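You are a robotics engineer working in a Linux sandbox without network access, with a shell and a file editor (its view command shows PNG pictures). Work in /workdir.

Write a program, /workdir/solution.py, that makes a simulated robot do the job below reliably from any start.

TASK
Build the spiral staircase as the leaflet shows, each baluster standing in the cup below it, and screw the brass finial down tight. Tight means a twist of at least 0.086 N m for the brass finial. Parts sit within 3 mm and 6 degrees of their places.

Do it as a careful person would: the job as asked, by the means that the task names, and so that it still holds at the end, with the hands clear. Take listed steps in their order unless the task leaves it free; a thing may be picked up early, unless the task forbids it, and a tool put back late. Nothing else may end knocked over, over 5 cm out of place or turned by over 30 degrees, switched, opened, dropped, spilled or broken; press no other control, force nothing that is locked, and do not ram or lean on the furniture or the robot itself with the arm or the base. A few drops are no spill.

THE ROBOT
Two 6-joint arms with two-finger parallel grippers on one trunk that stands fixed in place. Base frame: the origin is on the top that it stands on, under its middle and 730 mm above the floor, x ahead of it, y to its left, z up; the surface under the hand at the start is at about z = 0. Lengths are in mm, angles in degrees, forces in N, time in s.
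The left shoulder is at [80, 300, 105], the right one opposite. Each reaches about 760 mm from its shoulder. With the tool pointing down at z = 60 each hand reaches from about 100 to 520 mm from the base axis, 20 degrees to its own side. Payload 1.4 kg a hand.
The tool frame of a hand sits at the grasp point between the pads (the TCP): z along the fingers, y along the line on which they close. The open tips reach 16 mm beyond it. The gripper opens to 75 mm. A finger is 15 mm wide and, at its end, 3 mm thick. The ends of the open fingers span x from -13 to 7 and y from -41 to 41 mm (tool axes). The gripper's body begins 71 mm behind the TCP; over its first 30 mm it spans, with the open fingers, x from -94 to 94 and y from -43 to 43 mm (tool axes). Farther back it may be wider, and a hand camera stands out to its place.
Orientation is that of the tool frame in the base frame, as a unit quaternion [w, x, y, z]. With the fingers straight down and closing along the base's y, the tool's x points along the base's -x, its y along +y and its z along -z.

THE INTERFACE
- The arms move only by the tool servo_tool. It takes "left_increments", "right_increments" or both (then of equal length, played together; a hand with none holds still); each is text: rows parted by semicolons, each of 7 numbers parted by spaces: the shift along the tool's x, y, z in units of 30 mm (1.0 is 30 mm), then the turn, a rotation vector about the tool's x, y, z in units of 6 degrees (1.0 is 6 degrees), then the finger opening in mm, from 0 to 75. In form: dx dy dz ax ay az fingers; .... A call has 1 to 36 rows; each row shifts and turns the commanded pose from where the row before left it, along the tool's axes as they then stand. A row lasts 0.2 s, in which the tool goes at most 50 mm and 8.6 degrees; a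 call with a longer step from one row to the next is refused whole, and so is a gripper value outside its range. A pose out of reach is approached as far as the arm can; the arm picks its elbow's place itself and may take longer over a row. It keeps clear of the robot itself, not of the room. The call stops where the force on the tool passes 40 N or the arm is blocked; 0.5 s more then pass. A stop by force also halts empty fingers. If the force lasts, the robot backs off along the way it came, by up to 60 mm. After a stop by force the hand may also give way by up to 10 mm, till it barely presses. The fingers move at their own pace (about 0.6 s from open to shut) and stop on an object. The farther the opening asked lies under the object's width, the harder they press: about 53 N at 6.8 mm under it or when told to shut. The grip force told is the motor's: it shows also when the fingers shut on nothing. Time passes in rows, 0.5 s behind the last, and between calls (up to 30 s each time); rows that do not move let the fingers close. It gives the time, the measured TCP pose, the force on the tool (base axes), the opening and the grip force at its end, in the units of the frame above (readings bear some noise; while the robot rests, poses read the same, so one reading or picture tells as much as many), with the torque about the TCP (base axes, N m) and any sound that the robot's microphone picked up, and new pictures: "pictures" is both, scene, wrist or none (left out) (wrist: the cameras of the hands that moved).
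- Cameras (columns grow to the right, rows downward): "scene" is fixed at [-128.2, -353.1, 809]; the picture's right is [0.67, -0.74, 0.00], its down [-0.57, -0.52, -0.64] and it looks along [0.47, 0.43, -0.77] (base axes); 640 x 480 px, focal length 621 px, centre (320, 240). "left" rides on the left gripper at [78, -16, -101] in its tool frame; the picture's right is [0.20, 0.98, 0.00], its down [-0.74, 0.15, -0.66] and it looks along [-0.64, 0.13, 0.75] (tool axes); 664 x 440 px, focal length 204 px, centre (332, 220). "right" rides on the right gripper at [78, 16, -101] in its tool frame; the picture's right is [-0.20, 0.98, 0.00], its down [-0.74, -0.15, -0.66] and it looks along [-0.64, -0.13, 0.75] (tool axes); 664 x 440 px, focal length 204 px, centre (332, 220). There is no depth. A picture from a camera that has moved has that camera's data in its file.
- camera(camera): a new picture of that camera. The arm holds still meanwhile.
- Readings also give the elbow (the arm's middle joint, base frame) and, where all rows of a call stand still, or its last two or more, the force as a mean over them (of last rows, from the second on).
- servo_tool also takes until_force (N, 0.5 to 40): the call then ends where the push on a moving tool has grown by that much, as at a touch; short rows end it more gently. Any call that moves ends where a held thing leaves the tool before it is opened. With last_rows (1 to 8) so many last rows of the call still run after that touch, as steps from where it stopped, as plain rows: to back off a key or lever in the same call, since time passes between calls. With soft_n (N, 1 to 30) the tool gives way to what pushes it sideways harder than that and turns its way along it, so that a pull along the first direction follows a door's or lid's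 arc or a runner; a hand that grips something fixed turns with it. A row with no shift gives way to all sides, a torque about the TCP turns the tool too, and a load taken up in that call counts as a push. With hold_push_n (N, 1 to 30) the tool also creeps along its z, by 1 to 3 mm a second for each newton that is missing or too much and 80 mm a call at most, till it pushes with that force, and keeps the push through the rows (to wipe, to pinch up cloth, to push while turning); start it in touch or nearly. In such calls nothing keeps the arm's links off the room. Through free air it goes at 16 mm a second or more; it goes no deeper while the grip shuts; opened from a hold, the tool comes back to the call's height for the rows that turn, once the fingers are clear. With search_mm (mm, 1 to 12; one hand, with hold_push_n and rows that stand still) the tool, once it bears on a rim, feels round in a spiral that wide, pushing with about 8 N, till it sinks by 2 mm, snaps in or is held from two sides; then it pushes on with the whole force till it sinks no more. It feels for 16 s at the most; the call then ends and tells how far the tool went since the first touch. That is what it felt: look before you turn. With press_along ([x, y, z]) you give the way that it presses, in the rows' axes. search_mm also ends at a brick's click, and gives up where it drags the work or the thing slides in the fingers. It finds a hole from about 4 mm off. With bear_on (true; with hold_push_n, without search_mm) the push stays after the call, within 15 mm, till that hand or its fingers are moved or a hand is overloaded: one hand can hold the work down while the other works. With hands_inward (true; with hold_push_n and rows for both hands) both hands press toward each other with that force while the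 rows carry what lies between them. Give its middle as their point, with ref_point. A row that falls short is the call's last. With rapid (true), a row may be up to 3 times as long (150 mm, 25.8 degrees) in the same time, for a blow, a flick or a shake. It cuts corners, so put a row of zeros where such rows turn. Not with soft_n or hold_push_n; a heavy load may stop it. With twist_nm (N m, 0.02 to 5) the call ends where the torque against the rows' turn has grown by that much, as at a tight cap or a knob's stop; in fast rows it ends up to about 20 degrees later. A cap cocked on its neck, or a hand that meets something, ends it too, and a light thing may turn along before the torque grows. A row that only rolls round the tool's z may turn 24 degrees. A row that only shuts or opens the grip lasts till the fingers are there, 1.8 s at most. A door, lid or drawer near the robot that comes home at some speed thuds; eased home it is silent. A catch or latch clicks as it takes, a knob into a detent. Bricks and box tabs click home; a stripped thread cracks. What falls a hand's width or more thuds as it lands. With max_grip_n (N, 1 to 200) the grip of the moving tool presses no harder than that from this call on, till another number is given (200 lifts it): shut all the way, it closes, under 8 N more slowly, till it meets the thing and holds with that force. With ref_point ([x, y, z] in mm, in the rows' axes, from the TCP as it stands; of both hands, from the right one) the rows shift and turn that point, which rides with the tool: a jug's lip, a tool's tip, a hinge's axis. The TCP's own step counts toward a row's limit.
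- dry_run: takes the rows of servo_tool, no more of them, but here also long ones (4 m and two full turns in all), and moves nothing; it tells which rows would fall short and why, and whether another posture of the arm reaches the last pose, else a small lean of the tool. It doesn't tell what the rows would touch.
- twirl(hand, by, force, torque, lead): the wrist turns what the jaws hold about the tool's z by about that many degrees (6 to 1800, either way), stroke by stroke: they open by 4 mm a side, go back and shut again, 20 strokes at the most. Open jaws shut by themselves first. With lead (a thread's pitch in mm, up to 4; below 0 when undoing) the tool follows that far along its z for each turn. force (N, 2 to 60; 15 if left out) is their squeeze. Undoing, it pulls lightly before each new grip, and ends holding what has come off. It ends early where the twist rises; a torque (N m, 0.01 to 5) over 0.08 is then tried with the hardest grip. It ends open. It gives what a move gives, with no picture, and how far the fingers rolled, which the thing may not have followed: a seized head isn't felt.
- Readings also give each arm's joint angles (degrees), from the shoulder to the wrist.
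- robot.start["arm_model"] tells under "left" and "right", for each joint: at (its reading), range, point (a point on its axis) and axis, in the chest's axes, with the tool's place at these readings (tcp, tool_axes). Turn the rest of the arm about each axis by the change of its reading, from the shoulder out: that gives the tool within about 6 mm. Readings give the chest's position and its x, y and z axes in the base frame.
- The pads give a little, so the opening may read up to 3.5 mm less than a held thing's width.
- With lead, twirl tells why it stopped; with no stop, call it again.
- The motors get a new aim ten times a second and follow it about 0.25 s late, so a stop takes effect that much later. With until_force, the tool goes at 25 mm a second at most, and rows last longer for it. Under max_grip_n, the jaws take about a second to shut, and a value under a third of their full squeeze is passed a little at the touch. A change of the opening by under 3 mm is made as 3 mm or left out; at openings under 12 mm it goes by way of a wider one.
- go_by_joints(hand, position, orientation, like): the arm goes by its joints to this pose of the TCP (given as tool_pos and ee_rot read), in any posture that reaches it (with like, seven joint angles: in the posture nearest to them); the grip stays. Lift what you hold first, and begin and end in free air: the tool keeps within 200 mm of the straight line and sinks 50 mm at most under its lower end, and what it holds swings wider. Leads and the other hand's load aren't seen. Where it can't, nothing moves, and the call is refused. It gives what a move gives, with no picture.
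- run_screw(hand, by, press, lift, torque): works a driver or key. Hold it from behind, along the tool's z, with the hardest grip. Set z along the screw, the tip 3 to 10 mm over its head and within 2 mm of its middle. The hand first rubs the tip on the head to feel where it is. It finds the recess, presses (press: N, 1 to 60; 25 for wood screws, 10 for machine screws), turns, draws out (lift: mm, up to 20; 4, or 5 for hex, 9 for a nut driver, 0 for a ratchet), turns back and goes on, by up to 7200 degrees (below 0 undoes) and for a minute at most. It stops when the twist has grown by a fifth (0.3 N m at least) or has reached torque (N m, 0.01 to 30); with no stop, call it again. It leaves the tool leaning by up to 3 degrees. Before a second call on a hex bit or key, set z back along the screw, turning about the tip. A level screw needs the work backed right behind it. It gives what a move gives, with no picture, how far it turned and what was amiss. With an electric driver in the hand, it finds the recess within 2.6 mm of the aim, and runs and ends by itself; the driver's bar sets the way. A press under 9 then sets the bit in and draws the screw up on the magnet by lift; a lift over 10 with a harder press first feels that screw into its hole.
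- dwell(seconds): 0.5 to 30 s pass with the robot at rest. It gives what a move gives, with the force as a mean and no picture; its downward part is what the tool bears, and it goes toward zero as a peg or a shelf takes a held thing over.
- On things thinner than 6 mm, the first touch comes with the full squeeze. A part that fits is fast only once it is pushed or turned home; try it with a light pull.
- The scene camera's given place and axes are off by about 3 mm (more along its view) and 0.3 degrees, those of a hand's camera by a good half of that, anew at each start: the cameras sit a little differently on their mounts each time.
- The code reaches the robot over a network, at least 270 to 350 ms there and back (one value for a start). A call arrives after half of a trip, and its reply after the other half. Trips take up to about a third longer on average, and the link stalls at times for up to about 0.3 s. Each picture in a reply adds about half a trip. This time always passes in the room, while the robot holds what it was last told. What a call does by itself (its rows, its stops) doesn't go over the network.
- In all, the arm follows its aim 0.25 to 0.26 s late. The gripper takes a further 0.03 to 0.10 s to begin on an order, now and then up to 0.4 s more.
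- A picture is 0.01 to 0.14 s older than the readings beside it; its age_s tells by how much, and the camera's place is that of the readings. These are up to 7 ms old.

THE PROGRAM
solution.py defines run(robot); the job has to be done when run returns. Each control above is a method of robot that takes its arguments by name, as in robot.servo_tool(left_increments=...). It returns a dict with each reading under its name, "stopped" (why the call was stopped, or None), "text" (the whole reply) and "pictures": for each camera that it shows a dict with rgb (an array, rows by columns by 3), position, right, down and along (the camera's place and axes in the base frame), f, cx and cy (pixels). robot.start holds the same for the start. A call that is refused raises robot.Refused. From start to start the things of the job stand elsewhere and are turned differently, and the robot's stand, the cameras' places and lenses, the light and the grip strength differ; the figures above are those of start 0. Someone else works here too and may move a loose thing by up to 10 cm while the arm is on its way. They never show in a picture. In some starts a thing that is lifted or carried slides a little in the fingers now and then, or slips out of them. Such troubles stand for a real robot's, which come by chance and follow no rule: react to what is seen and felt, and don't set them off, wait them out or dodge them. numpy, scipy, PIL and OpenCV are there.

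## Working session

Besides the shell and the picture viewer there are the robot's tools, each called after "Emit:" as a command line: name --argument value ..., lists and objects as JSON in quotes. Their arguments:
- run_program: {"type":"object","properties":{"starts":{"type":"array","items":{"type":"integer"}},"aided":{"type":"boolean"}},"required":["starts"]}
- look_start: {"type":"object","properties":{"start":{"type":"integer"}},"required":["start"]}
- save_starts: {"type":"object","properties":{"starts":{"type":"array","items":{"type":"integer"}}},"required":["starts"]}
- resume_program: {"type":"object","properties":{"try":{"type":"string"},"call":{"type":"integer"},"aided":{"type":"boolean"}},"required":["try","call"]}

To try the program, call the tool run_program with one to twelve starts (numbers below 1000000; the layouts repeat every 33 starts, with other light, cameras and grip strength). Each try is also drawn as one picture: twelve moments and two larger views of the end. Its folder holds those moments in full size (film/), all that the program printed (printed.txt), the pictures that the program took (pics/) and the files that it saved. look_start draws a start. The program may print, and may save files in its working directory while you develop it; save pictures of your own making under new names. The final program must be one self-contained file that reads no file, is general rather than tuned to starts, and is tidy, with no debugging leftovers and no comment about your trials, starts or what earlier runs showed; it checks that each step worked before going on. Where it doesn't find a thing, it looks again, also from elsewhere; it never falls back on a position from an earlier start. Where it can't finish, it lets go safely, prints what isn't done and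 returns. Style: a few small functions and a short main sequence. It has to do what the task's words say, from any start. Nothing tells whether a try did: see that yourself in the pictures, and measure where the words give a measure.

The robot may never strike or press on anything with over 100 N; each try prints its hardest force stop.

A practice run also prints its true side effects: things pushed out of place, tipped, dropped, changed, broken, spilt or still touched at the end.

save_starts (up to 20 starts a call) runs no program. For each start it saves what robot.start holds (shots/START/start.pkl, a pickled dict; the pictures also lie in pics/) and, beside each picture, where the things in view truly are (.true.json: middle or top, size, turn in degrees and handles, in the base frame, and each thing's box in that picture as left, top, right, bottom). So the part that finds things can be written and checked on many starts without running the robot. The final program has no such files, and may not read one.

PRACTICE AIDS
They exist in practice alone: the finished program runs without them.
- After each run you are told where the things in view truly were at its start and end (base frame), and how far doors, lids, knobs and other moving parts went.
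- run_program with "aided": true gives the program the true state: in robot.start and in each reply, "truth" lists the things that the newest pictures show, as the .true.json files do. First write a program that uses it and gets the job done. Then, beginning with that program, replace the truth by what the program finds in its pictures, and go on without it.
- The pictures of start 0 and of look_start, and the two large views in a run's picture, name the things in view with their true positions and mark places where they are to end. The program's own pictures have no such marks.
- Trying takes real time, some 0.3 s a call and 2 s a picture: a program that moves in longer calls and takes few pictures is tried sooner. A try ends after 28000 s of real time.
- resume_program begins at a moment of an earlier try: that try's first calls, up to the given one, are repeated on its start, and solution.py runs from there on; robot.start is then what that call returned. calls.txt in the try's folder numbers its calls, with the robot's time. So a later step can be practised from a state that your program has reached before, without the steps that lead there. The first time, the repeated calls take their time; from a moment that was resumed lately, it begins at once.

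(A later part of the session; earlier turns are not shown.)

```bash
cd /workdir; ls; ls src tmp runs | head -100
```

```text
dev.py
exp1.py
exp10.py
exp11.py
exp12.py
exp13.py
exp14.py
exp15.py
exp2.py
exp3.py
exp4.py
exp5.py
exp6.py
exp7.py
exp8.py
exp9.py
expbase.py
explib.py
geo.py
mk.sh
pics
runs
shots
solution.py
src
start0
tmp
vis0.py
runs:
003_start1
004_start7
005_start11
006_start1
007_start22
008_start22
009_start22
010_start22
011_start0
012_start0
013_start0
014_start26
015_start26
016_start26
017_start26
018_start26
019_start26
020_start26
021_start26
022_start26
023_start26

src:
a_geometry.py
b_vision.py
b_zparts.py
c_arm.py
d_room.py
z_dev.py

tmp:
a.png
b.png
bundle.py
c.png
cal.py
crop.py
dry.py
fk1.py
g1.py
g2.py
g3.py
linkfit.py
m0.png
m12.png
m18.png
m24.png
m30.png
m6.png
mont.py
plot.py
st.py
state.py
t.py
treadP.pkl
```

```bash
cd /workdir; cat src/a_geometry.py src/b_vision.py
```

```text
"""Builds the spiral staircase: newel post, seven treads, landing, sleeve and finial."""
from functools import lru_cache

import cv2
import numpy as np
from numpy.linalg import inv, norm
from scipy.optimize import least_squares
from scipy.spatial import ConvexHull


class Trouble(Exception):
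    """A step that cannot be finished."""


# ---------------------------------------------------------------- poses (4 x 4, mm and degrees)

def shift(x=0.0, y=0.0, z=0.0):
    pose = np.eye(4)
    pose[:3, 3] = x, y, z
    return pose


def turn(x=0.0, y=0.0, z=0.0):
    pose = np.eye(4)
    pose[:3, :3] = cv2.Rodrigues(np.radians([x, y, z]))[0]
    return pose


def rotation(pose):
    return np.degrees(cv2.Rodrigues(np.ascontiguousarray(pose[:3, :3]))[0].ravel())


def about(point, motion):
    return shift(*point) @ motion @ shift(*-np.asarray(point))


def place(pose, points):
    """Points, or beads (x, y, z, radius), carried by a pose or by each of an array of poses."""
    points = np.asarray(points, float)
    offset = pose[..., :3, 3] if pose.ndim == 2 else pose[..., None, :3, 3]
    moved = points[..., :3] @ np.swapaxes(pose[..., :3, :3], -1, -2) + offset
    return np.concatenate([moved, points[..., 3:] + 0 * moved[..., :1]], -1)


def unit(vectors):
    return vectors / (norm(vectors, axis=-1, keepdims=True) + 1e-9)


def polar(radius, angle, z):
    return np.array([radius * np.cos(np.radians(angle)), radius * np.sin(np.radians(angle)), z])


def bearing(vector):
    return np.degrees(np.arctan2(vector[1], vector[0]))


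def wrap(angle):
    return (angle + 180) % 360 - 180


def between(start, end, step=10.0, angle=4.0):
    """Poses along the straight way from start (left out) to end."""
    move, spin = end[:3, 3] - start[:3, 3], rotation(inv(start) @ end)
    count = int(np.ceil(max(norm(move) / step, norm(spin) / angle, 1e-6)))
    return [shift(*move * i / count) @ start @ turn(*spin * i / count) for i in range(1, count + 1)]


def from_reading(position, quaternion):
    w, axis = quaternion[0], np.array(quaternion[1:])
    return shift(*position) @ turn(*unit(axis) * np.degrees(2 * np.arctan2(norm(axis), w)))


def quaternion_of(pose):
    spin = rotation(pose)
    half = np.radians(norm(spin)) / 2
    return [float(v) for v in (np.cos(half), *unit(spin) * np.sin(half))]


# ---------------------------------------------------------------- kinematics

DOWN = np.diag([-1.0, 1, -1, 1])
LOWEST = np.array([-148, -88, 2, -88, 2, -118.0])
HIGHEST = np.array([173, 118, 175, 88, 178, 118.0])
WRIST_TO_TCP = np.array([44, 0, 166.3])


def tool(position, heading, lean):
    """Tool pose whose fingers lean from straight down toward the heading, the camera trailing."""
    return shift(*position) @ turn(z=heading) @ turn(y=-lean) @ DOWN


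def joint_turns(axis, angles):
    a, b = (axis + 1) % 3, (axis + 2) % 3
    poses = np.zeros(np.shape(angles) + (4, 4)) + np.eye(4)
    cos, sin = np.cos(np.radians(angles)), np.sin(np.radians(angles))
    poses[..., a, a], poses[..., a, b], poses[..., b, a], poses[..., b, b] = cos, -sin, sin, cos
    return poses


def links(side, joints):
    """Frames of shoulder, elbow, forearm's end and tool; side is 1 for the left arm, -1 for the right."""
    q = np.moveaxis(np.asarray(joints, float), -1, 0)
    shoulder = shift(60, 300 * side, 105) @ joint_turns(2, -side * q[0]) @ shift(x=20)
    elbow = shoulder @ joint_turns(1, q[1]) @ shift(z=264)
    forearm = elbow @ joint_turns(1, q[2] - 90) @ shift(245, 0, 60)
    wrist = forearm @ joint_turns(1, q[3] - 90) @ shift(z=-74) @ joint_turns(0, side * (q[4] - 90))
    return shoulder, elbow, forearm, wrist @ joint_turns(2, side * q[5]) @ DOWN @ shift(*WRIST_TO_TCP)


def forward(side, joints):
    return links(side, joints)[-1]


def inverse(side, poses):
    """Joint angles for tool poses; very large where a pose is out of reach."""
    poses = np.asarray(poses)
    wrist = poses[..., :3, 3] - poses[..., :3, :3] @ WRIST_TO_TCP - [60, 300 * side, 105]
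    azimuth = np.degrees(np.arctan2(wrist[..., 1], wrist[..., 0]))
    local = joint_turns(2, -azimuth) @ poses @ DOWN
    pitch = np.arctan2(local[..., 0, 2], local[..., 2, 2])
    swing = np.arcsin(np.clip(-local[..., 1, 2], -1, 1))
    roll = np.arctan2(local[..., 1, 0], local[..., 1, 1])
    x = np.hypot(wrist[..., 0], wrist[..., 1]) - 20 + 74 * np.sin(pitch)
    z = wrist[..., 2] + 74 * np.cos(pitch)
    forearm = np.hypot(245, 60)
    cos = (x * x + z * z - 264 ** 2 - forearm ** 2) / (2 * 264 * forearm)
    bend = np.arccos(np.clip(cos, -1, 1))
    q2 = np.degrees(np.arctan2(x, z) - np.arctan2(forearm * np.sin(bend), 264 + forearm * cos))
    q3 = np.degrees(bend + np.arctan2(60, 245))
    joints = np.stack([-side * azimuth, q2, q3, np.degrees(pitch) + 180 - q2 - q3,
                       90 + side * np.degrees(swing), side * np.degrees(roll)], -1)
    return np.where(np.abs(cos)[..., None] < 0.985, joints, 999.0)


def slack(joints):
    """Degrees left to the nearest joint limit."""
    return np.minimum(joints - LOWEST, HIGHEST - joints).min(-1)


# ---------------------------------------------------------------- pictures

GREEN, BRASS = 0, 1  # the shade in which each is darker than its surroundings


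class View:
    """A picture together with the pose of the camera that took it."""

    def __init__(self, picture, pose=None, hand=()):
        self.rgb, self.hand = np.asarray(picture["rgb"], np.float32), hand
        self.focal, self.centre = picture["f"], np.array([picture["cx"], picture["cy"]]) - 0.5
        self.pose = camera_pose(picture) if pose is None else pose
        red, green, blue = np.moveaxis(self.rgb, -1, 0)
        self.redness = (red - 2 * green + blue) / (red + green + blue + 20)
        self.shades = np.dstack([red, 255 * (blue + 4) / (red + green + 8)])
        self.tints = np.log(self.shades + 8) * np.float32([0.7, 1.3])
        self.tints[..., GREEN] += 1.5 * np.log((red + 8) / (green + 8))

    @property
    def eye(self):
        return self.pose[:3, 3]

    def project(self, points):
        local = (points - self.eye) @ self.pose[:3, :3]
        return local[..., :2] / np.maximum(local[..., 2:], 1e-3) * self.focal + self.centre

    def inside(self, pixels, margin=3):
        return ((pixels > margin) & (pixels < np.array(self.rgb.shape[1::-1]) - 1 - margin)).all(-1)

    def on_level(self, pixels, level):
        """Where the pixels' rays meet the x-y plane of a pose."""
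        rays = np.c_[(pixels - self.centre) / self.focal, np.ones(len(pixels))] @ self.pose[:3, :3].T
        drop = np.minimum(rays @ level[:3, 2], -1e-3)
        return self.eye + rays * ((level[:3, 3] - self.eye) @ level[:3, 2] / drop)[:, None]


def camera_pose(picture):
    u, _, vt = np.linalg.svd(np.array([picture["right"], picture["down"], picture["along"]]).T)
    pose = shift(*picture["position"])
    pose[:3, :3] = u @ vt
    return pose


def sample(image, pixels):
    """Bilinear values of an image at any array of pixels; zero outside."""
    flat = np.clip(pixels.reshape(-1, 2), -9, 9999).astype(np.float32)
    grid = np.resize(flat, (len(flat) // 1000 + 1, 1000, 2))
    values = cv2.remap(image, grid, None, cv2.INTER_LINEAR)
    return values.reshape(-1, *image.shape[2:])[:len(flat)].reshape(pixels.shape[:-1] + image.shape[2:])


def blur(image, sigma):
    return cv2.GaussianBlur(image, (0, 0), sigma)


def align(view, pose, points, pixels, normals, prior, doubt, scale, outline=False):
    """Moves a pose so that its points project onto the lines through the pixels.

    doubt: how far the pose may be from the prior, as (x, y, z, turn x, turn y, turn z)."""
    weights = np.diag(np.append(0.25 / np.asarray(doubt, float), 1.0 if outline else 1e3) ** 2)
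    halo = 0.0
    for _ in range(5):
        world = place(pose, points)
        local = (world - view.eye) @ view.pose[:3, :3]
        miss = ((view.project(world) - pixels) * normals).sum(1) + halo
        slope = np.c_[normals, -(normals * local[:, :2]).sum(1) / local[:, 2]] * (view.focal / local[:, 2:])
        slope = slope @ view.pose[:3, :3].T
        slope = np.c_[slope, np.radians(np.cross(world - pose[:3, 3], slope)), np.ones(len(miss))]
        trust = slope.T / (1 + (miss / scale) ** 2) ** 2
        away = np.r_[pose[:3, 3] - prior[:3, 3], rotation(pose @ inv(prior)), halo]
        step = -np.linalg.solve(trust @ slope + weights, trust @ miss + weights @ away)
        pose = shift(*step[:3]) @ about(pose[:3, 3], turn(*step[3:6])) @ pose
        halo += step[6]
    return pose, miss


# ---------------------------------------------------------------- the tiled base (origin: foot of the pole)

TILE, DECK, POLE = 19.5, 14.0, 204.0


def lattice(half):
    i, j = np.mgrid[-half:half + 1, -half:half + 1].reshape(2, -1)
    return np.c_[i, j, 0 * i] * TILE


def tile_corners(view):
    """Pixels where two red and two white tiles meet."""
    grey = np.ascontiguousarray(view.rgb[..., 1])
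    smooth = blur(np.log(grey + 10), 1.2)
    xx, yy, xy = (cv2.Sobel(smooth, cv2.CV_32F, *order) for order in ((2, 0), (0, 2), (1, 1)))
    saddle = xy ** 2 - xx * yy
    peaks = (saddle == cv2.dilate(saddle, np.ones((5, 5)))) & (saddle > 0.006)
    colourful = cv2.morphologyEx(blur(view.redness, 1), cv2.MORPH_GRADIENT, np.ones((9, 9))) > 0.022
    pixels = np.argwhere(peaks & colourful)[:, ::-1].astype(np.float32)
    pixels = pixels[view.inside(pixels, 5)]
    if not len(pixels):
        return pixels
    pixels = cv2.cornerSubPix(grey, pixels.reshape(-1, 1, 2).copy(), (3, 3), (-1, -1), (3, 30, 0.01)).reshape(-1, 2)
    angles = np.arange(16) * np.pi / 8
    ring = sample(smooth, pixels[:, None] + 3 * np.c_[np.cos(angles), np.sin(angles)])
    symmetric = (ring[:, :8] - ring[:, 8:]).std(1) < 0.6 * ring.std(1)
    return pixels[symmetric & (sample(saddle, pixels) > 0.6 * ring.var(1))]


def match_tiles(view, corners, pose, grid, radii):
    """Fits a pose to the tile corners, spreading from its origin; also tells which grid points agree."""
    prior, agree = pose, np.zeros(len(grid), bool)
    for radius, scale in radii:
        gaps = norm(place(inv(pose), view.on_level(corners, pose))[None] - grid[:, None], axis=2)
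        near = (gaps.min(1) < 0.3 * TILE) & (norm(grid, axis=1) < radius * TILE)
        if near.sum() < 4:
            break
        pose, miss = align(view, pose, grid[near].repeat(2, 0), corners[gaps.argmin(1)[near]].repeat(2, 0),
                           np.tile(np.eye(2), (near.sum(), 1)), prior, [8, 8, 8, 2, 2, 2], scale)
        agree[:] = False
        agree[near] = norm(miss.reshape(-1, 2), axis=1) < 0.5
    return pose, agree


def track_base(view, expected):
    """The base's pose as a view shows it near where it is expected, and how many corners agree."""
    corners = tile_corners(view)
    if len(corners) < 4:
        return expected, 0
    pose, agree = match_tiles(view, corners, expected, lattice(3), [(5, 4), (5, 1.5), (5, 0.6), (5, 0.4)])
    return pose, agree.sum()


def find_base(view):
    """The base's pose, up to a half turn, where a view shows all four of its sides; else None."""
    corners = tile_corners(view)
    ground = view.on_level(corners, shift(z=DECK))
    offsets = ground[None] - ground[:, None]
    neighbours = abs(norm(offsets, axis=2) - TILE) < 3.5
    for seed in sorted(np.flatnonzero(neighbours.sum(1) == 4), key=lambda i: norm(ground[i] - view.eye))[:9:2]:
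        yaw = np.degrees(np.angle(np.exp(4j * np.radians(bearing(offsets[seed, neighbours[seed]].T))).sum())) / 4
        pose, agree = match_tiles(view, corners, shift(*ground[seed]) @ turn(z=yaw), lattice(6),
                                  [(1.5, 4), (2.5, 2), (3.5, 1.5), (5, 1), (9, 1), (9, 0.5)])
        counts = np.lib.stride_tricks.sliding_window_view(agree.reshape(13, 13), (7, 7)).sum((2, 3)).ravel()
        second, best = np.argsort(counts)[-2:]
        if counts[best] >= max(22, counts[second] + 1):
            pose = pose @ shift(*lattice(3)[best])
            even, odd = (sample(view.rgb[..., 1], view.project(place(pose, lattice(3)[::2] + [5, side, 0])))
                         for side in (5, -5))
            return track_base(view, pose @ turn(z=90 * (np.median(even - odd) < 0)))[0]
    return None


# ---------------------------------------------------------------- solids and their outlines

class Solid:
    """The convex hull of some points. Without a colour it only hides what lies behind it."""

    def __init__(self, points, colour=None):
        hull = ConvexHull(np.vstack([np.reshape(group, (-1, 3)) for group in points]))
        self.colour, self.facets, self.corners = colour, hull.equations, hull.points[hull.vertices]
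        self.planes = np.unique(hull.equations.round(5), axis=0)
        self.pairs = np.c_[np.arange(len(hull.simplices)).repeat(3), hull.neighbors.ravel()]
        self.edges = hull.points[hull.simplices[:, [[1, 2], [0, 2], [0, 1]]].reshape(-1, 2)]

    def outline(self, eye):
        """Points along the silhouette seen from eye, and their outward normals."""
        facing = self.facets @ np.append(eye, 1) > 0
        starts, ends = np.moveaxis(self.edges[facing[self.pairs[:, 0]] & ~facing[self.pairs[:, 1]]], 1, 0)
        normals = unit(np.cross(ends - starts, starts - eye))
        normals *= np.sign(((starts - self.corners.mean(0)) * normals).sum(1))[:, None]
        lengths = norm(np.cross(ends - starts, unit(starts - eye)), axis=1)
        total = np.cumsum(lengths)
        marks = np.arange(1.0, total[-1], 2.5) if len(total) else total
        edge = np.searchsorted(total, marks)
        return ends[edge] + (starts - ends)[edge] * ((total[edge] - marks) / lengths[edge])[:, None], normals[edge]

    def hides(self, eye, points, margin=0.7):
        """Which points lie behind the solid or, if it is dark green, in front of it too."""
        rate = (points - eye) @ self.planes[:, :3].T
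        time = (margin - self.planes @ np.append(eye, 1)) / np.where(abs(rate) < 1e-9, 1e-9, rate)
        enter, leave = np.where(rate < 0, time, 0).max(1), np.where(rate >= 0, time, 9).min(1)
        return (enter < leave) & ((enter < 1) | (self.colour == GREEN))


def ring(radius, z, centre=(0, 0, 0)):
    count = 24 if radius > 4 else 12
    return np.array([polar(radius * (1 + 3.3 / count ** 2), 360 * i / count, z) for i in range(count)]) + centre


def post(centre, radius, bottom, top, colour=GREEN):
    return Solid([ring(radius, bottom, centre), ring(radius, top, centre)], colour)


def bar(start, end, radius):
    way = np.subtract(end, start)
    frame = shift(*start) @ turn(z=bearing(way)) @ turn(y=np.degrees(np.arccos(unit(way)[2])))
    return Solid(place(frame, [ring(radius, 0), ring(radius, norm(way))]), GREEN)


def ball(centre, radius, colour):
    heights = np.sin(np.radians(np.arange(-80, 81, 20)))
    return Solid([ring(radius * np.sqrt(1 - h * h), radius * h, centre) for h in heights], colour)


def box(xs, ys, zs, colour=None, pose=np.eye(4)):
    return Solid(place(pose, [(x, y, z) for x in xs for y in ys for z in zs]), colour)


def outline(eye, solids, pose, others=()):
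    """The visible silhouette of a part in its own frame: points, normals and colours."""
    local, rows = place(inv(pose), eye), []
    for index, solid in enumerate(solids):
        if solid.colour is not None:
            points, normals = solid.outline(local)
            rows.append(np.c_[points, normals, np.full((len(points), 2), (solid.colour, index))])
    rows = np.vstack(rows)
    for index, solid in enumerate(solids):
        rows = rows[~solid.hides(local, rows[:, :3]) | (rows[:, 7] == index)]
    for other_solids, other_pose in others:
        for solid in other_solids:
            rows = rows[~solid.hides(place(inv(other_pose), eye), place(inv(other_pose) @ pose, rows[:, :3]), 1.5)]
    return rows[:, :3], rows[:, 3:6], rows[:, 6].astype(int)


def image_normals(view, pose, points, normals):
    """Where outline points show in the picture, and the outward direction there."""
    world, normals = place(pose, points), normals @ pose[:3, :3].T
    return view.project(world), unit(normals @ view.pose[:3, :2])


def edge_support(view, pixels, outward, colours):
    """How well the picture turns from the part's colour to another across each outline point."""
    inner, outer = (sample(view.tints, pixels + side * outward) for side in (-1.1, 1.1))
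    rise = np.where(colours == GREEN, outer[..., 0] - inner[..., 0], outer[..., 1] - inner[..., 1])
    return np.clip(rise / 0.4, -0.5, 1) * view.inside(pixels)


def slide(view, pose, points, normals, colours, reach):
    """Shifts a pose across the line of sight, by up to reach mm, to where its outline fits best."""
    middle = place(pose, points.mean(0))
    sight = middle - view.eye
    across = unit(np.cross(sight, view.pose[:3, 1]))
    steps = np.arange(-1, 1.001, 1 / np.ceil(reach * view.focal / (sight @ view.pose[:3, 2]) / 1.2)) * reach
    moves = np.stack(np.meshgrid(steps, steps), -1).reshape(-1, 2) @ [across, unit(np.cross(sight, across))]
    outward = image_normals(view, pose, points, normals)[1]
    support = edge_support(view, view.project(place(pose, points) + moves[:, None]), outward, colours).mean(1)
    return shift(*moves[np.argmax(support - 0.04 * (norm(moves, axis=1) / reach) ** 2)]) @ pose


def find_edges(view, pixels, outward, colours, reach):
    """For each outline point, the nearest step from dark to bright along its normal."""
    steps = np.arange(-reach - 0.75, reach + 0.76, 0.25)
    line = pixels[:, None] + outward[:, None] * steps[:, None]
    tangent = outward[:, None, ::-1] * [1, -1]
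    profile = sum(sample(view.shades, line + tangent * aside) for aside in (-0.7, 0, 0.7)) / 3
    profile = profile[np.arange(len(pixels)), :, colours]
    rise = profile[:, 6:] - profile[:, :-6]
    contrast, steps = rise / (profile[:, 6:] + profile[:, :-6] + 12), steps[3:-3]
    peak = np.argmax(np.minimum(contrast, 0.15 + 0.4 * contrast) * np.exp(-0.5 * (steps / reach) ** 2), 1)
    weight = np.where(abs(steps - steps[peak][:, None]) < 1.1, np.maximum(rise, 0) ** 3, 0)
    found = pixels + outward * (weight @ steps / (weight.sum(1) + 1e-6))[:, None]
    return found, (contrast[np.arange(len(pixels)), peak] > 0.08) & view.inside(pixels, reach + 1)


def fit_part(view, solids, pose, doubt, reach=0, others=()):
    """A part's pose as this view shows it, and the share of its outline that is found there."""
    prior, share, others = pose, 0.0, [*others, *view.hand]
    for stage, search in enumerate((3, 2.5, 2, 1.5, 1.5, 1.2)):
        if stage % 2 == 0:
            points, normals, colours = outline(view.eye, solids, pose, others)
            if view.inside(view.project(place(pose, points))).sum() < 8:
                return prior, 0.0
        if stage == 0 and reach:
            pose = slide(view, pose, points, normals, colours, reach)
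        pixels, outward = image_normals(view, pose, points, normals)
        found, used = find_edges(view, pixels, outward, colours, search)
        pose, miss = align(view, pose, points[used], found[used], outward[used], prior, doubt, 0.6 * search, True)
        share = (abs(miss) < 0.5).sum() / max(view.inside(pixels).sum(), 0.6 * len(points))
    return pose, share
```

```bash
cd /workdir; cat src/b_zparts.py src/c_arm.py src/d_room.py src/z_dev.py
```

```text
# ---------------------------------------------------------------- the parts (origin: bottom of the bore) and the hand

REACH, RISE = 61.0, 17.0  # from the pole to a baluster; from one tread to the next
KNOB, RAIL_END = (REACH, 0, 70.6), (55.8, -24.7, 57.1)
LANDING_POSTS = (0, 26.8, 53.6, 80.6)


def plate(last):
    angles = np.linspace(-4, last, 6)
    return Solid([(polar(68, a, z), polar(2, a, z)) for a in angles for z in (13, RISE)])


def baluster(angle, bottom):
    foot = polar(REACH, angle, 0)
    return [post(foot, 1.73, bottom, 72), ball(foot + [0, 0, 73.4], 2.4, GREEN)]


def string(start, end, radius, spacing=7):
    """Beads (x, y, z, radius) along a line."""
    count = round(norm(np.subtract(end, start)) / spacing) + 1
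    return np.c_[np.linspace(start, end, count), np.full(count, radius)]


def plate_beads(last):
    return [(*polar(r, a, 15), 6) for r in (30, 47, 62) for a in np.linspace(8, last - 5, round(r * last / 700))]


class Kind:
    """A sort of part: solids for fitting its outline, beads for finding it and for keeping clear of it."""

    def __init__(self, name, solids, beads, more_beads=(), centre=(0, 0, 0)):
        self.name, self.solids, self.centre = name, solids, np.array(centre, float)
        self.skeleton, self.beads = np.vstack(beads), np.vstack([*beads, *more_beads])
        self.corners = np.vstack([solid.corners for solid in solids])


STEP = [post((0, 0, 0), 8.85, 0, RISE), box((8, 54.9), (-1.5, 1.5), (1.3, 13), GREEN),
        bar(KNOB, RAIL_END, 1.46), *baluster(0, 1.5)]
STEP_BEADS = [(0, 0, 8.5, 10.5), string((18, 0, 6), (48, 0, 6), 5, 10),
              string((REACH, 0, 24), (REACH, 0, 73), 2.5), string(KNOB, RAIL_END, 2)[1:]]
RAILS = [(polar(REACH, a, 70.2), polar(REACH, b, 70.2)) for a, b in zip(LANDING_POSTS, LANDING_POSTS[1:])]

TREAD = Kind("tread", [*STEP, plate(34.5), post(polar(REACH, 30, 0), 4.55, RISE, 20.3)],
             STEP_BEADS, plate_beads(34.5), (34, 7, 15))
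LANDING = Kind("landing", [*STEP, plate(86), *(bar(*ends, 1.46) for ends in RAILS),
                           *(solid for angle in LANDING_POSTS[1:] for solid in baluster(angle, RISE))],
               [*STEP_BEADS, *(string(*ends, 2)[1:-1] for ends in RAILS),
                *(string(polar(REACH, a, 24), polar(REACH, a, 73), 2.5) for a in LANDING_POSTS[1:])],
               plate_beads(86), (30, 21, 21))
SLEEVE = Kind("sleeve", [post((0, 0, 0), 6.5, 0, 56)], [string((0, 0, 6), (0, 0, 51), 7)], centre=(0, 0, 28))
NEWEL = Kind("newel post", [post((0, 0, 0), 3.7, 0, 62), post((0, 0, 0), 4.5, 62, 68, BRASS)],
             [string((0, 0, 16), (0, 0, 58), 4.5)], [(0, 0, 4, 4.5), (0, 0, 65, 5)], (0, 0, 38))
FINIAL = Kind("finial", [post((0, 0, 0), 8.3, 0, 17, BRASS), ball((0, 0, 26.6), 7.4, BRASS)],
              [string((0, 0, 5), (0, 0, 27), 9)], centre=(0, 0, 15))
BOARD = Kind("base", [box((-78, 78), (-78, 78), (-DECK, 0))],
             [string((0, 0, 0), (0, 0, POLE - 3), 4), *(string((x, -66, -12), (x, 66, -12), 15, 22) for x in range(-66, 67, 22))])


class Part:
    def __init__(self, kind, pose):
        self.kind, self.pose = kind, pose

    def beads(self):
        return place(self.pose, self.kind.beads)


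@lru_cache(maxsize=None)
def hand_solids(opening):
    """The fingers and the gripper's body, in the tool's frame."""
    sections = [(16, -6, 0, 3), (-12, -24, 0, 8), (-45, -50, 3, 22), (-71, -72, 3, 25)]
    fingers = [Solid([(x, side * (opening / 2 + y), z) for z, back, inner, outer in sections
                      for x in (back, 7) for y in (inner, outer)]) for side in (1, -1)]
    return [*fingers, box((-96, 9), (-45, 45), (-102, -68))]


# ---------------------------------------------------------------- arms

FRICTION = np.array([0.45, 0.75, 1.0, 1.1, 0.7, 0.7])  # degrees by which each joint trails its command
SHAKE = FRICTION * [1, 1, -1, 1, 1, 1]


class Arm:
    """One arm. Poses are true ones: the joint readings are corrected by `bias`."""

    def __init__(self, robot, name):
        self.robot, self.name, self.side = robot, name, 1 if name == "left" else -1
        self.root = np.array([60, 300 * self.side, 0])
        self.reply, self.bias, self.opening, self.load = robot.start, np.zeros(6), 75.0, None
        self.aim = self.reading()
        self.given_mount = inv(self.pose()) @ camera_pose(robot.start["pictures"][name])
        self.mount = self.given_mount

    def reading(self):
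        return np.delete(self.reply[self.name + "_joint angles"], 2)

    def width(self):
        return self.reply[self.name + "_opening"]

    def pose(self):
        return forward(self.side, self.reading() + self.bias)

    def goal(self):
        return forward(self.side, self.aim + self.bias)

    def solve(self, poses):
        return inverse(self.side, poses) - self.bias

    def anchor(self):
        """Ties the robot's commanded pose to the aim kept here."""
        pose = forward(self.side, self.aim)
        self.reply = self.robot.go_by_joints(hand=self.name, position=pose[:3, 3].tolist(),
                                             orientation=quaternion_of(pose))

    def follow(self, path, **options):
        """Moves through joint positions, one to a row; False if the robot stopped on the way."""
        for first in range(0, len(path), 36):
            part = np.clip(path[first:first + 36], LOWEST + 0.5, HIGHEST - 0.5)
            poses = forward(self.side, [self.aim, *part])
            rows = [[*step[:3, 3] / 30, *rotation(step) / 6, self.opening] for step in inv(poses[:-1]) @ poses[1:]]
            text = ";".join(" ".join(f"{value:.6f}" for value in row) for row in rows)
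            self.reply = self.robot.servo_tool(**{self.name + "_increments": text}, **options)
            self.aim = part[-1]
            if self.reply["stopped"] or any("reach" in key for key in self.reply):
                self.aim = self.reading()
                return False
        return True

    def swing(self, start, end, step=35.0):
        """The rows of a straight way in joint space."""
        for count in range(1, 200):
            path = np.linspace(start, end, count + 1)
            poses = forward(self.side, path)
            if all(norm(move[:3, 3]) <= step and norm(rotation(move)) <= 7 for move in inv(poses[:-1]) @ poses[1:]):
                break
        return list(path[1:])

    def line(self, pose, step=10.0, angle=4.0):
        """The rows of a straight way in space."""
        path = self.solve(between(self.goal(), pose, step, angle))
        if slack(path).min() < 0:
            raise Trouble(f"the {self.name} arm cannot reach a pose")
        return list(path)

    def settle(self, path=(), strength=1.5):
        """Follows the path, then frees the joints from their friction with a fading shake."""
        end = path[-1] if len(path) else self.aim
        sizes = np.repeat(np.linspace(strength, 0.6, 6) * (-1) ** np.arange(6), 2)
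        return self.follow([*path, *(end + size * SHAKE for size in sizes), end])

    def tremble(self, path, strength=1.2):
        """Follows the path with a light shake, which keeps the joints from sticking."""
        return self.settle([q + strength * (-1) ** (i // 2) * SHAKE for i, q in enumerate(path)] + [path[-1]], strength)

    def grip(self, opening, force=200):
        self.opening = opening
        self.follow([self.aim], max_grip_n=force)
        return self.width()

    def look(self):
        picture = self.robot.camera(camera=self.name)["pictures"][self.name]
        return View(picture, self.pose() @ self.mount, [(hand_solids(round(self.width())), self.pose())])


def calibrate(arms, sightings, base):
    """Finds joint biases, camera mounts and the base's pose from (arm, joints, base in camera) sightings."""
    def adopt(x):
        for i, arm in enumerate(arms):
            bias, mount = x[3 + 12 * i:9 + 12 * i], x[9 + 12 * i:15 + 12 * i]
            arm.bias, arm.mount = bias.copy(), arm.given_mount @ shift(*mount[:3]) @ turn(*mount[3:])
        return shift(x[0], x[1], DECK) @ turn(z=x[2])

    def misses(x):
        pose = adopt(x)
        errors = [arm.solve(pose @ inv(arm.mount @ seen)) - joints for arm, joints, seen in sightings]
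        return np.r_[np.ravel(errors) / 0.2, x[3:] / np.tile(np.repeat([2.5, 2.5, 1.5, 0.2], 3), len(arms))]

    start = np.r_[base[:2, 3], bearing(base[:3, 0]), np.zeros(12 * len(arms))]
    result = least_squares(misses, start, loss="soft_l1")
    return adopt(result.x), abs(result.fun[:6 * len(sightings)]).reshape(-1, 6).max(1) * 0.2


# ---------------------------------------------------------------- keeping clear of things

LINK_BEADS = [[(-20, 0, -75, 48), (0, 0, 0, 52)],
              [(0, 0, -205, 42), (0, 0, -150, 36), (0, 0, -100, 36), (0, 0, -55, 48), (0, 0, 0, 58)],
              [(-205, 0, -15, 50), (-155, 0, 0, 36), (-105, 0, 0, 36), (-55, 0, 0, 42), (0, 0, 0, 60)],
              [(-44, 0, -125, 42), (-44, 0, -170, 42), (-105, 0, -168, 48)]]
HAND_BEADS = [(-44, 0, -85, 66), (-22, 0, -45, 60), (0, 0, 0, 44)]


def arm_beads(side, joints):
    """Beads round an arm's links and its camera (the last four), and the tool's pose."""
    frames = links(side, joints)
    camera = [(x, -18 * side, -116, radius) for x, radius in ((10, 12), (35, 12), (60, 12), (90, 24))]
    groups = [place(frame, beads) for frame, beads in zip(frames, LINK_BEADS)]
    return np.concatenate([*groups, place(frames[-1], camera)], -2), frames[-1]


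def bead_gaps(beads, others):
    """For each set of beads, the narrowest gap to the other beads."""
    squares = ((beads[..., :3] ** 2).sum(-1)[..., None] + (others[..., None, :, :3] ** 2).sum(-1)
               - 2 * beads[..., :3] @ np.swapaxes(others[..., :3], -1, -2))
    return (np.sqrt(abs(squares)) - beads[..., 3:] - others[..., None, :, 3]).min((-1, -2))


def plane_gaps(beads, planes):
    """For each set of beads, the narrowest gap to the convex body that the planes bound."""
    planes = np.asarray(planes, float)
    return ((beads[..., :3] @ planes[:, :3].T + planes[:, 3]).max(-1) - beads[..., 3]).min(-1)


class Room:
    """Everything that an arm has to keep clear of."""

    def __init__(self, robot):
        self.robot, self.parts, self.walls = robot, [], []
        self.left, self.right = self.arms = Arm(robot, "left"), Arm(robot, "right")
        mast = robot.start["pictures"]["scene"]["position"]
        self.mast = np.vstack([string((0, 0, 15), (0, 0, 60), 50, 45), string((0, 0, 60), mast, 30, 40)])

    def clearance(self, arm, joints, opening=None, load=None, ignore=(), floor=-6):
        """The narrowest gap for each joint position. load: a part with its pose in the tool's frame."""
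        joints = np.atleast_2d(joints)
        gaps = np.where(slack(joints) < 2, -99.0, 99.0)
        valid = gaps > 0
        beads, pose = arm_beads(arm.side, joints[valid] + arm.bias)
        solids = hand_solids(round(arm.opening if opening is None else opening))
        corners = place(pose, np.pad(np.vstack([solid.corners for solid in solids]), ((0, 0), (0, 1))))
        other = self.right if arm is self.left else self.left
        others, other_pose = arm_beads(other.side, other.aim + other.bias)
        things = np.vstack([self.mast, np.vstack([others, place(other_pose, HAND_BEADS)]) + [0, 0, 0, 15],
                            *(part.beads() for part in self.parts if part not in ignore)])
        moving = beads[:, 2:] if load is None else np.hstack([beads[:, 2:], place(pose, load.beads())])
        near = np.concatenate([np.broadcast_to(things, (len(pose), *things.shape)), beads[:, :6]], 1)
        near = np.concatenate([(near[..., :3] - pose[:, None, :3, 3]) @ pose[:, :3, :3], near[..., 3:]], -1)
        outermost = np.hstack([moving, corners])
        found = [bead_gaps(moving, things), bead_gaps(moving[:, 13:], beads[:, :6]),
                 *(plane_gaps(near, solid.planes) for solid in solids),
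                 *(plane_gaps(outermost, wall) for wall in self.walls),
                 plane_gaps(outermost, [(0, 0, 1, -floor)]), plane_gaps(beads[:, 2:], [(0, 0, 1, -12)])]
        gaps[valid] = np.min(found, 0)
        return gaps

    def route(self, arm, goal):
        """Joint positions by which straight moves lead to the goal clear of everything, or None."""
        def stopovers(joints):
            azimuth = -arm.side * joints[0]
            poses = [tool(arm.root + polar(radius, azimuth + aside, z), azimuth + aside, lean) for aside in (0, -25, 25)
                     for radius in (170, 240, 330) for z, lean in ((160, 10), (240, 30), (320, 45), (250, 70))]
            points = arm.solve(poses)
            return [joints, *points[self.clearance(arm, points, load=arm.load, floor=20) > 15]]

        @lru_cache(maxsize=None)
        def free(i, j):
            way = np.linspace(points[i], points[j], int(abs(points[i] - points[j]).max() / 2.5) + 2)
            gaps = self.clearance(arm, way, load=arm.load, floor=15)
            share = np.linspace(0, 1, len(way))
            return (gaps >= np.minimum(14, np.minimum(gaps[0] - 1 + 8 * share, gaps[-1] - 1 + 8 * share[::-1]))).all()

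        first = stopovers(arm.aim)
        points = np.array([*first, *stopovers(goal)[::-1]])
        last, apart = len(points) - 1, norm(points[:, None] - points, axis=2)
        ways = [(0, i, j, last) for i in range(len(first)) for j in range(len(first), last + 1)]
        for way in sorted(ways, key=lambda way: apart[way[:-1], way[1:]].sum()):
            legs = [(i, j) for i, j in zip(way, way[1:]) if i != j]
            if all(free(*leg) for leg in sorted(legs, key=lambda leg: not {0, last} & set(leg))):
                return [points[j] for _, j in legs]
        return None

    def travel(self, arm, goal):
        """Takes the arm to a joint position and lets it come to rest there."""
        route = self.route(arm, goal)
        if route is None:
            raise Trouble(f"the {arm.name} arm finds no free way")
        arm.settle([row for start, end in zip([arm.aim, *route], route) for row in (*arm.swing(start, end), end)])


import pickle,time,traceback
np.set_printoptions(precision=2,suppress=True,linewidth=170)
LOG=[]
class Rec:
    "records every call"
    def __init__(s,r): s.r=r; s.start=r.start; s.Refused=r.Refused; s.n=0; s.last=r.start
    def __getattr__(s,k):
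        def f(**kw):
            out=getattr(s.r,k)(**kw); s.n+=1; s.last=out
            if 'truth' in out and out['truth']: s.truth=out['truth']
            if out.get('stopped') or any('reach' in x for x in out): print('  !!',s.n,k,out.get('stopped'),[x for x in out if 'reach' in x])
            return out
        return f
def keep(tag,view,**more):
    LOG.append(dict(tag=tag,pic=dict(rgb=view.rgb.astype('uint8'),f=view.focal,cx=view.centre[0]+.5,cy=view.centre[1]+.5),pose=view.pose.copy(),**more))
    if view.hand: LOG[-1].update(hand=view.hand[0][1],op=2*abs(view.hand[0][0][0].corners[:,1]).min())
def things(tr,name): return [t for t in (tr['things'] if isinstance(tr,dict) else tr) if name in t['name']]
def run(robot):
    t0=time.time()
    try: test(Rec(robot))
    except Exception: traceback.print_exc()
    print('real s',round(time.time()-t0)); pickle.dump(LOG,open('log.pkl','wb'))
```

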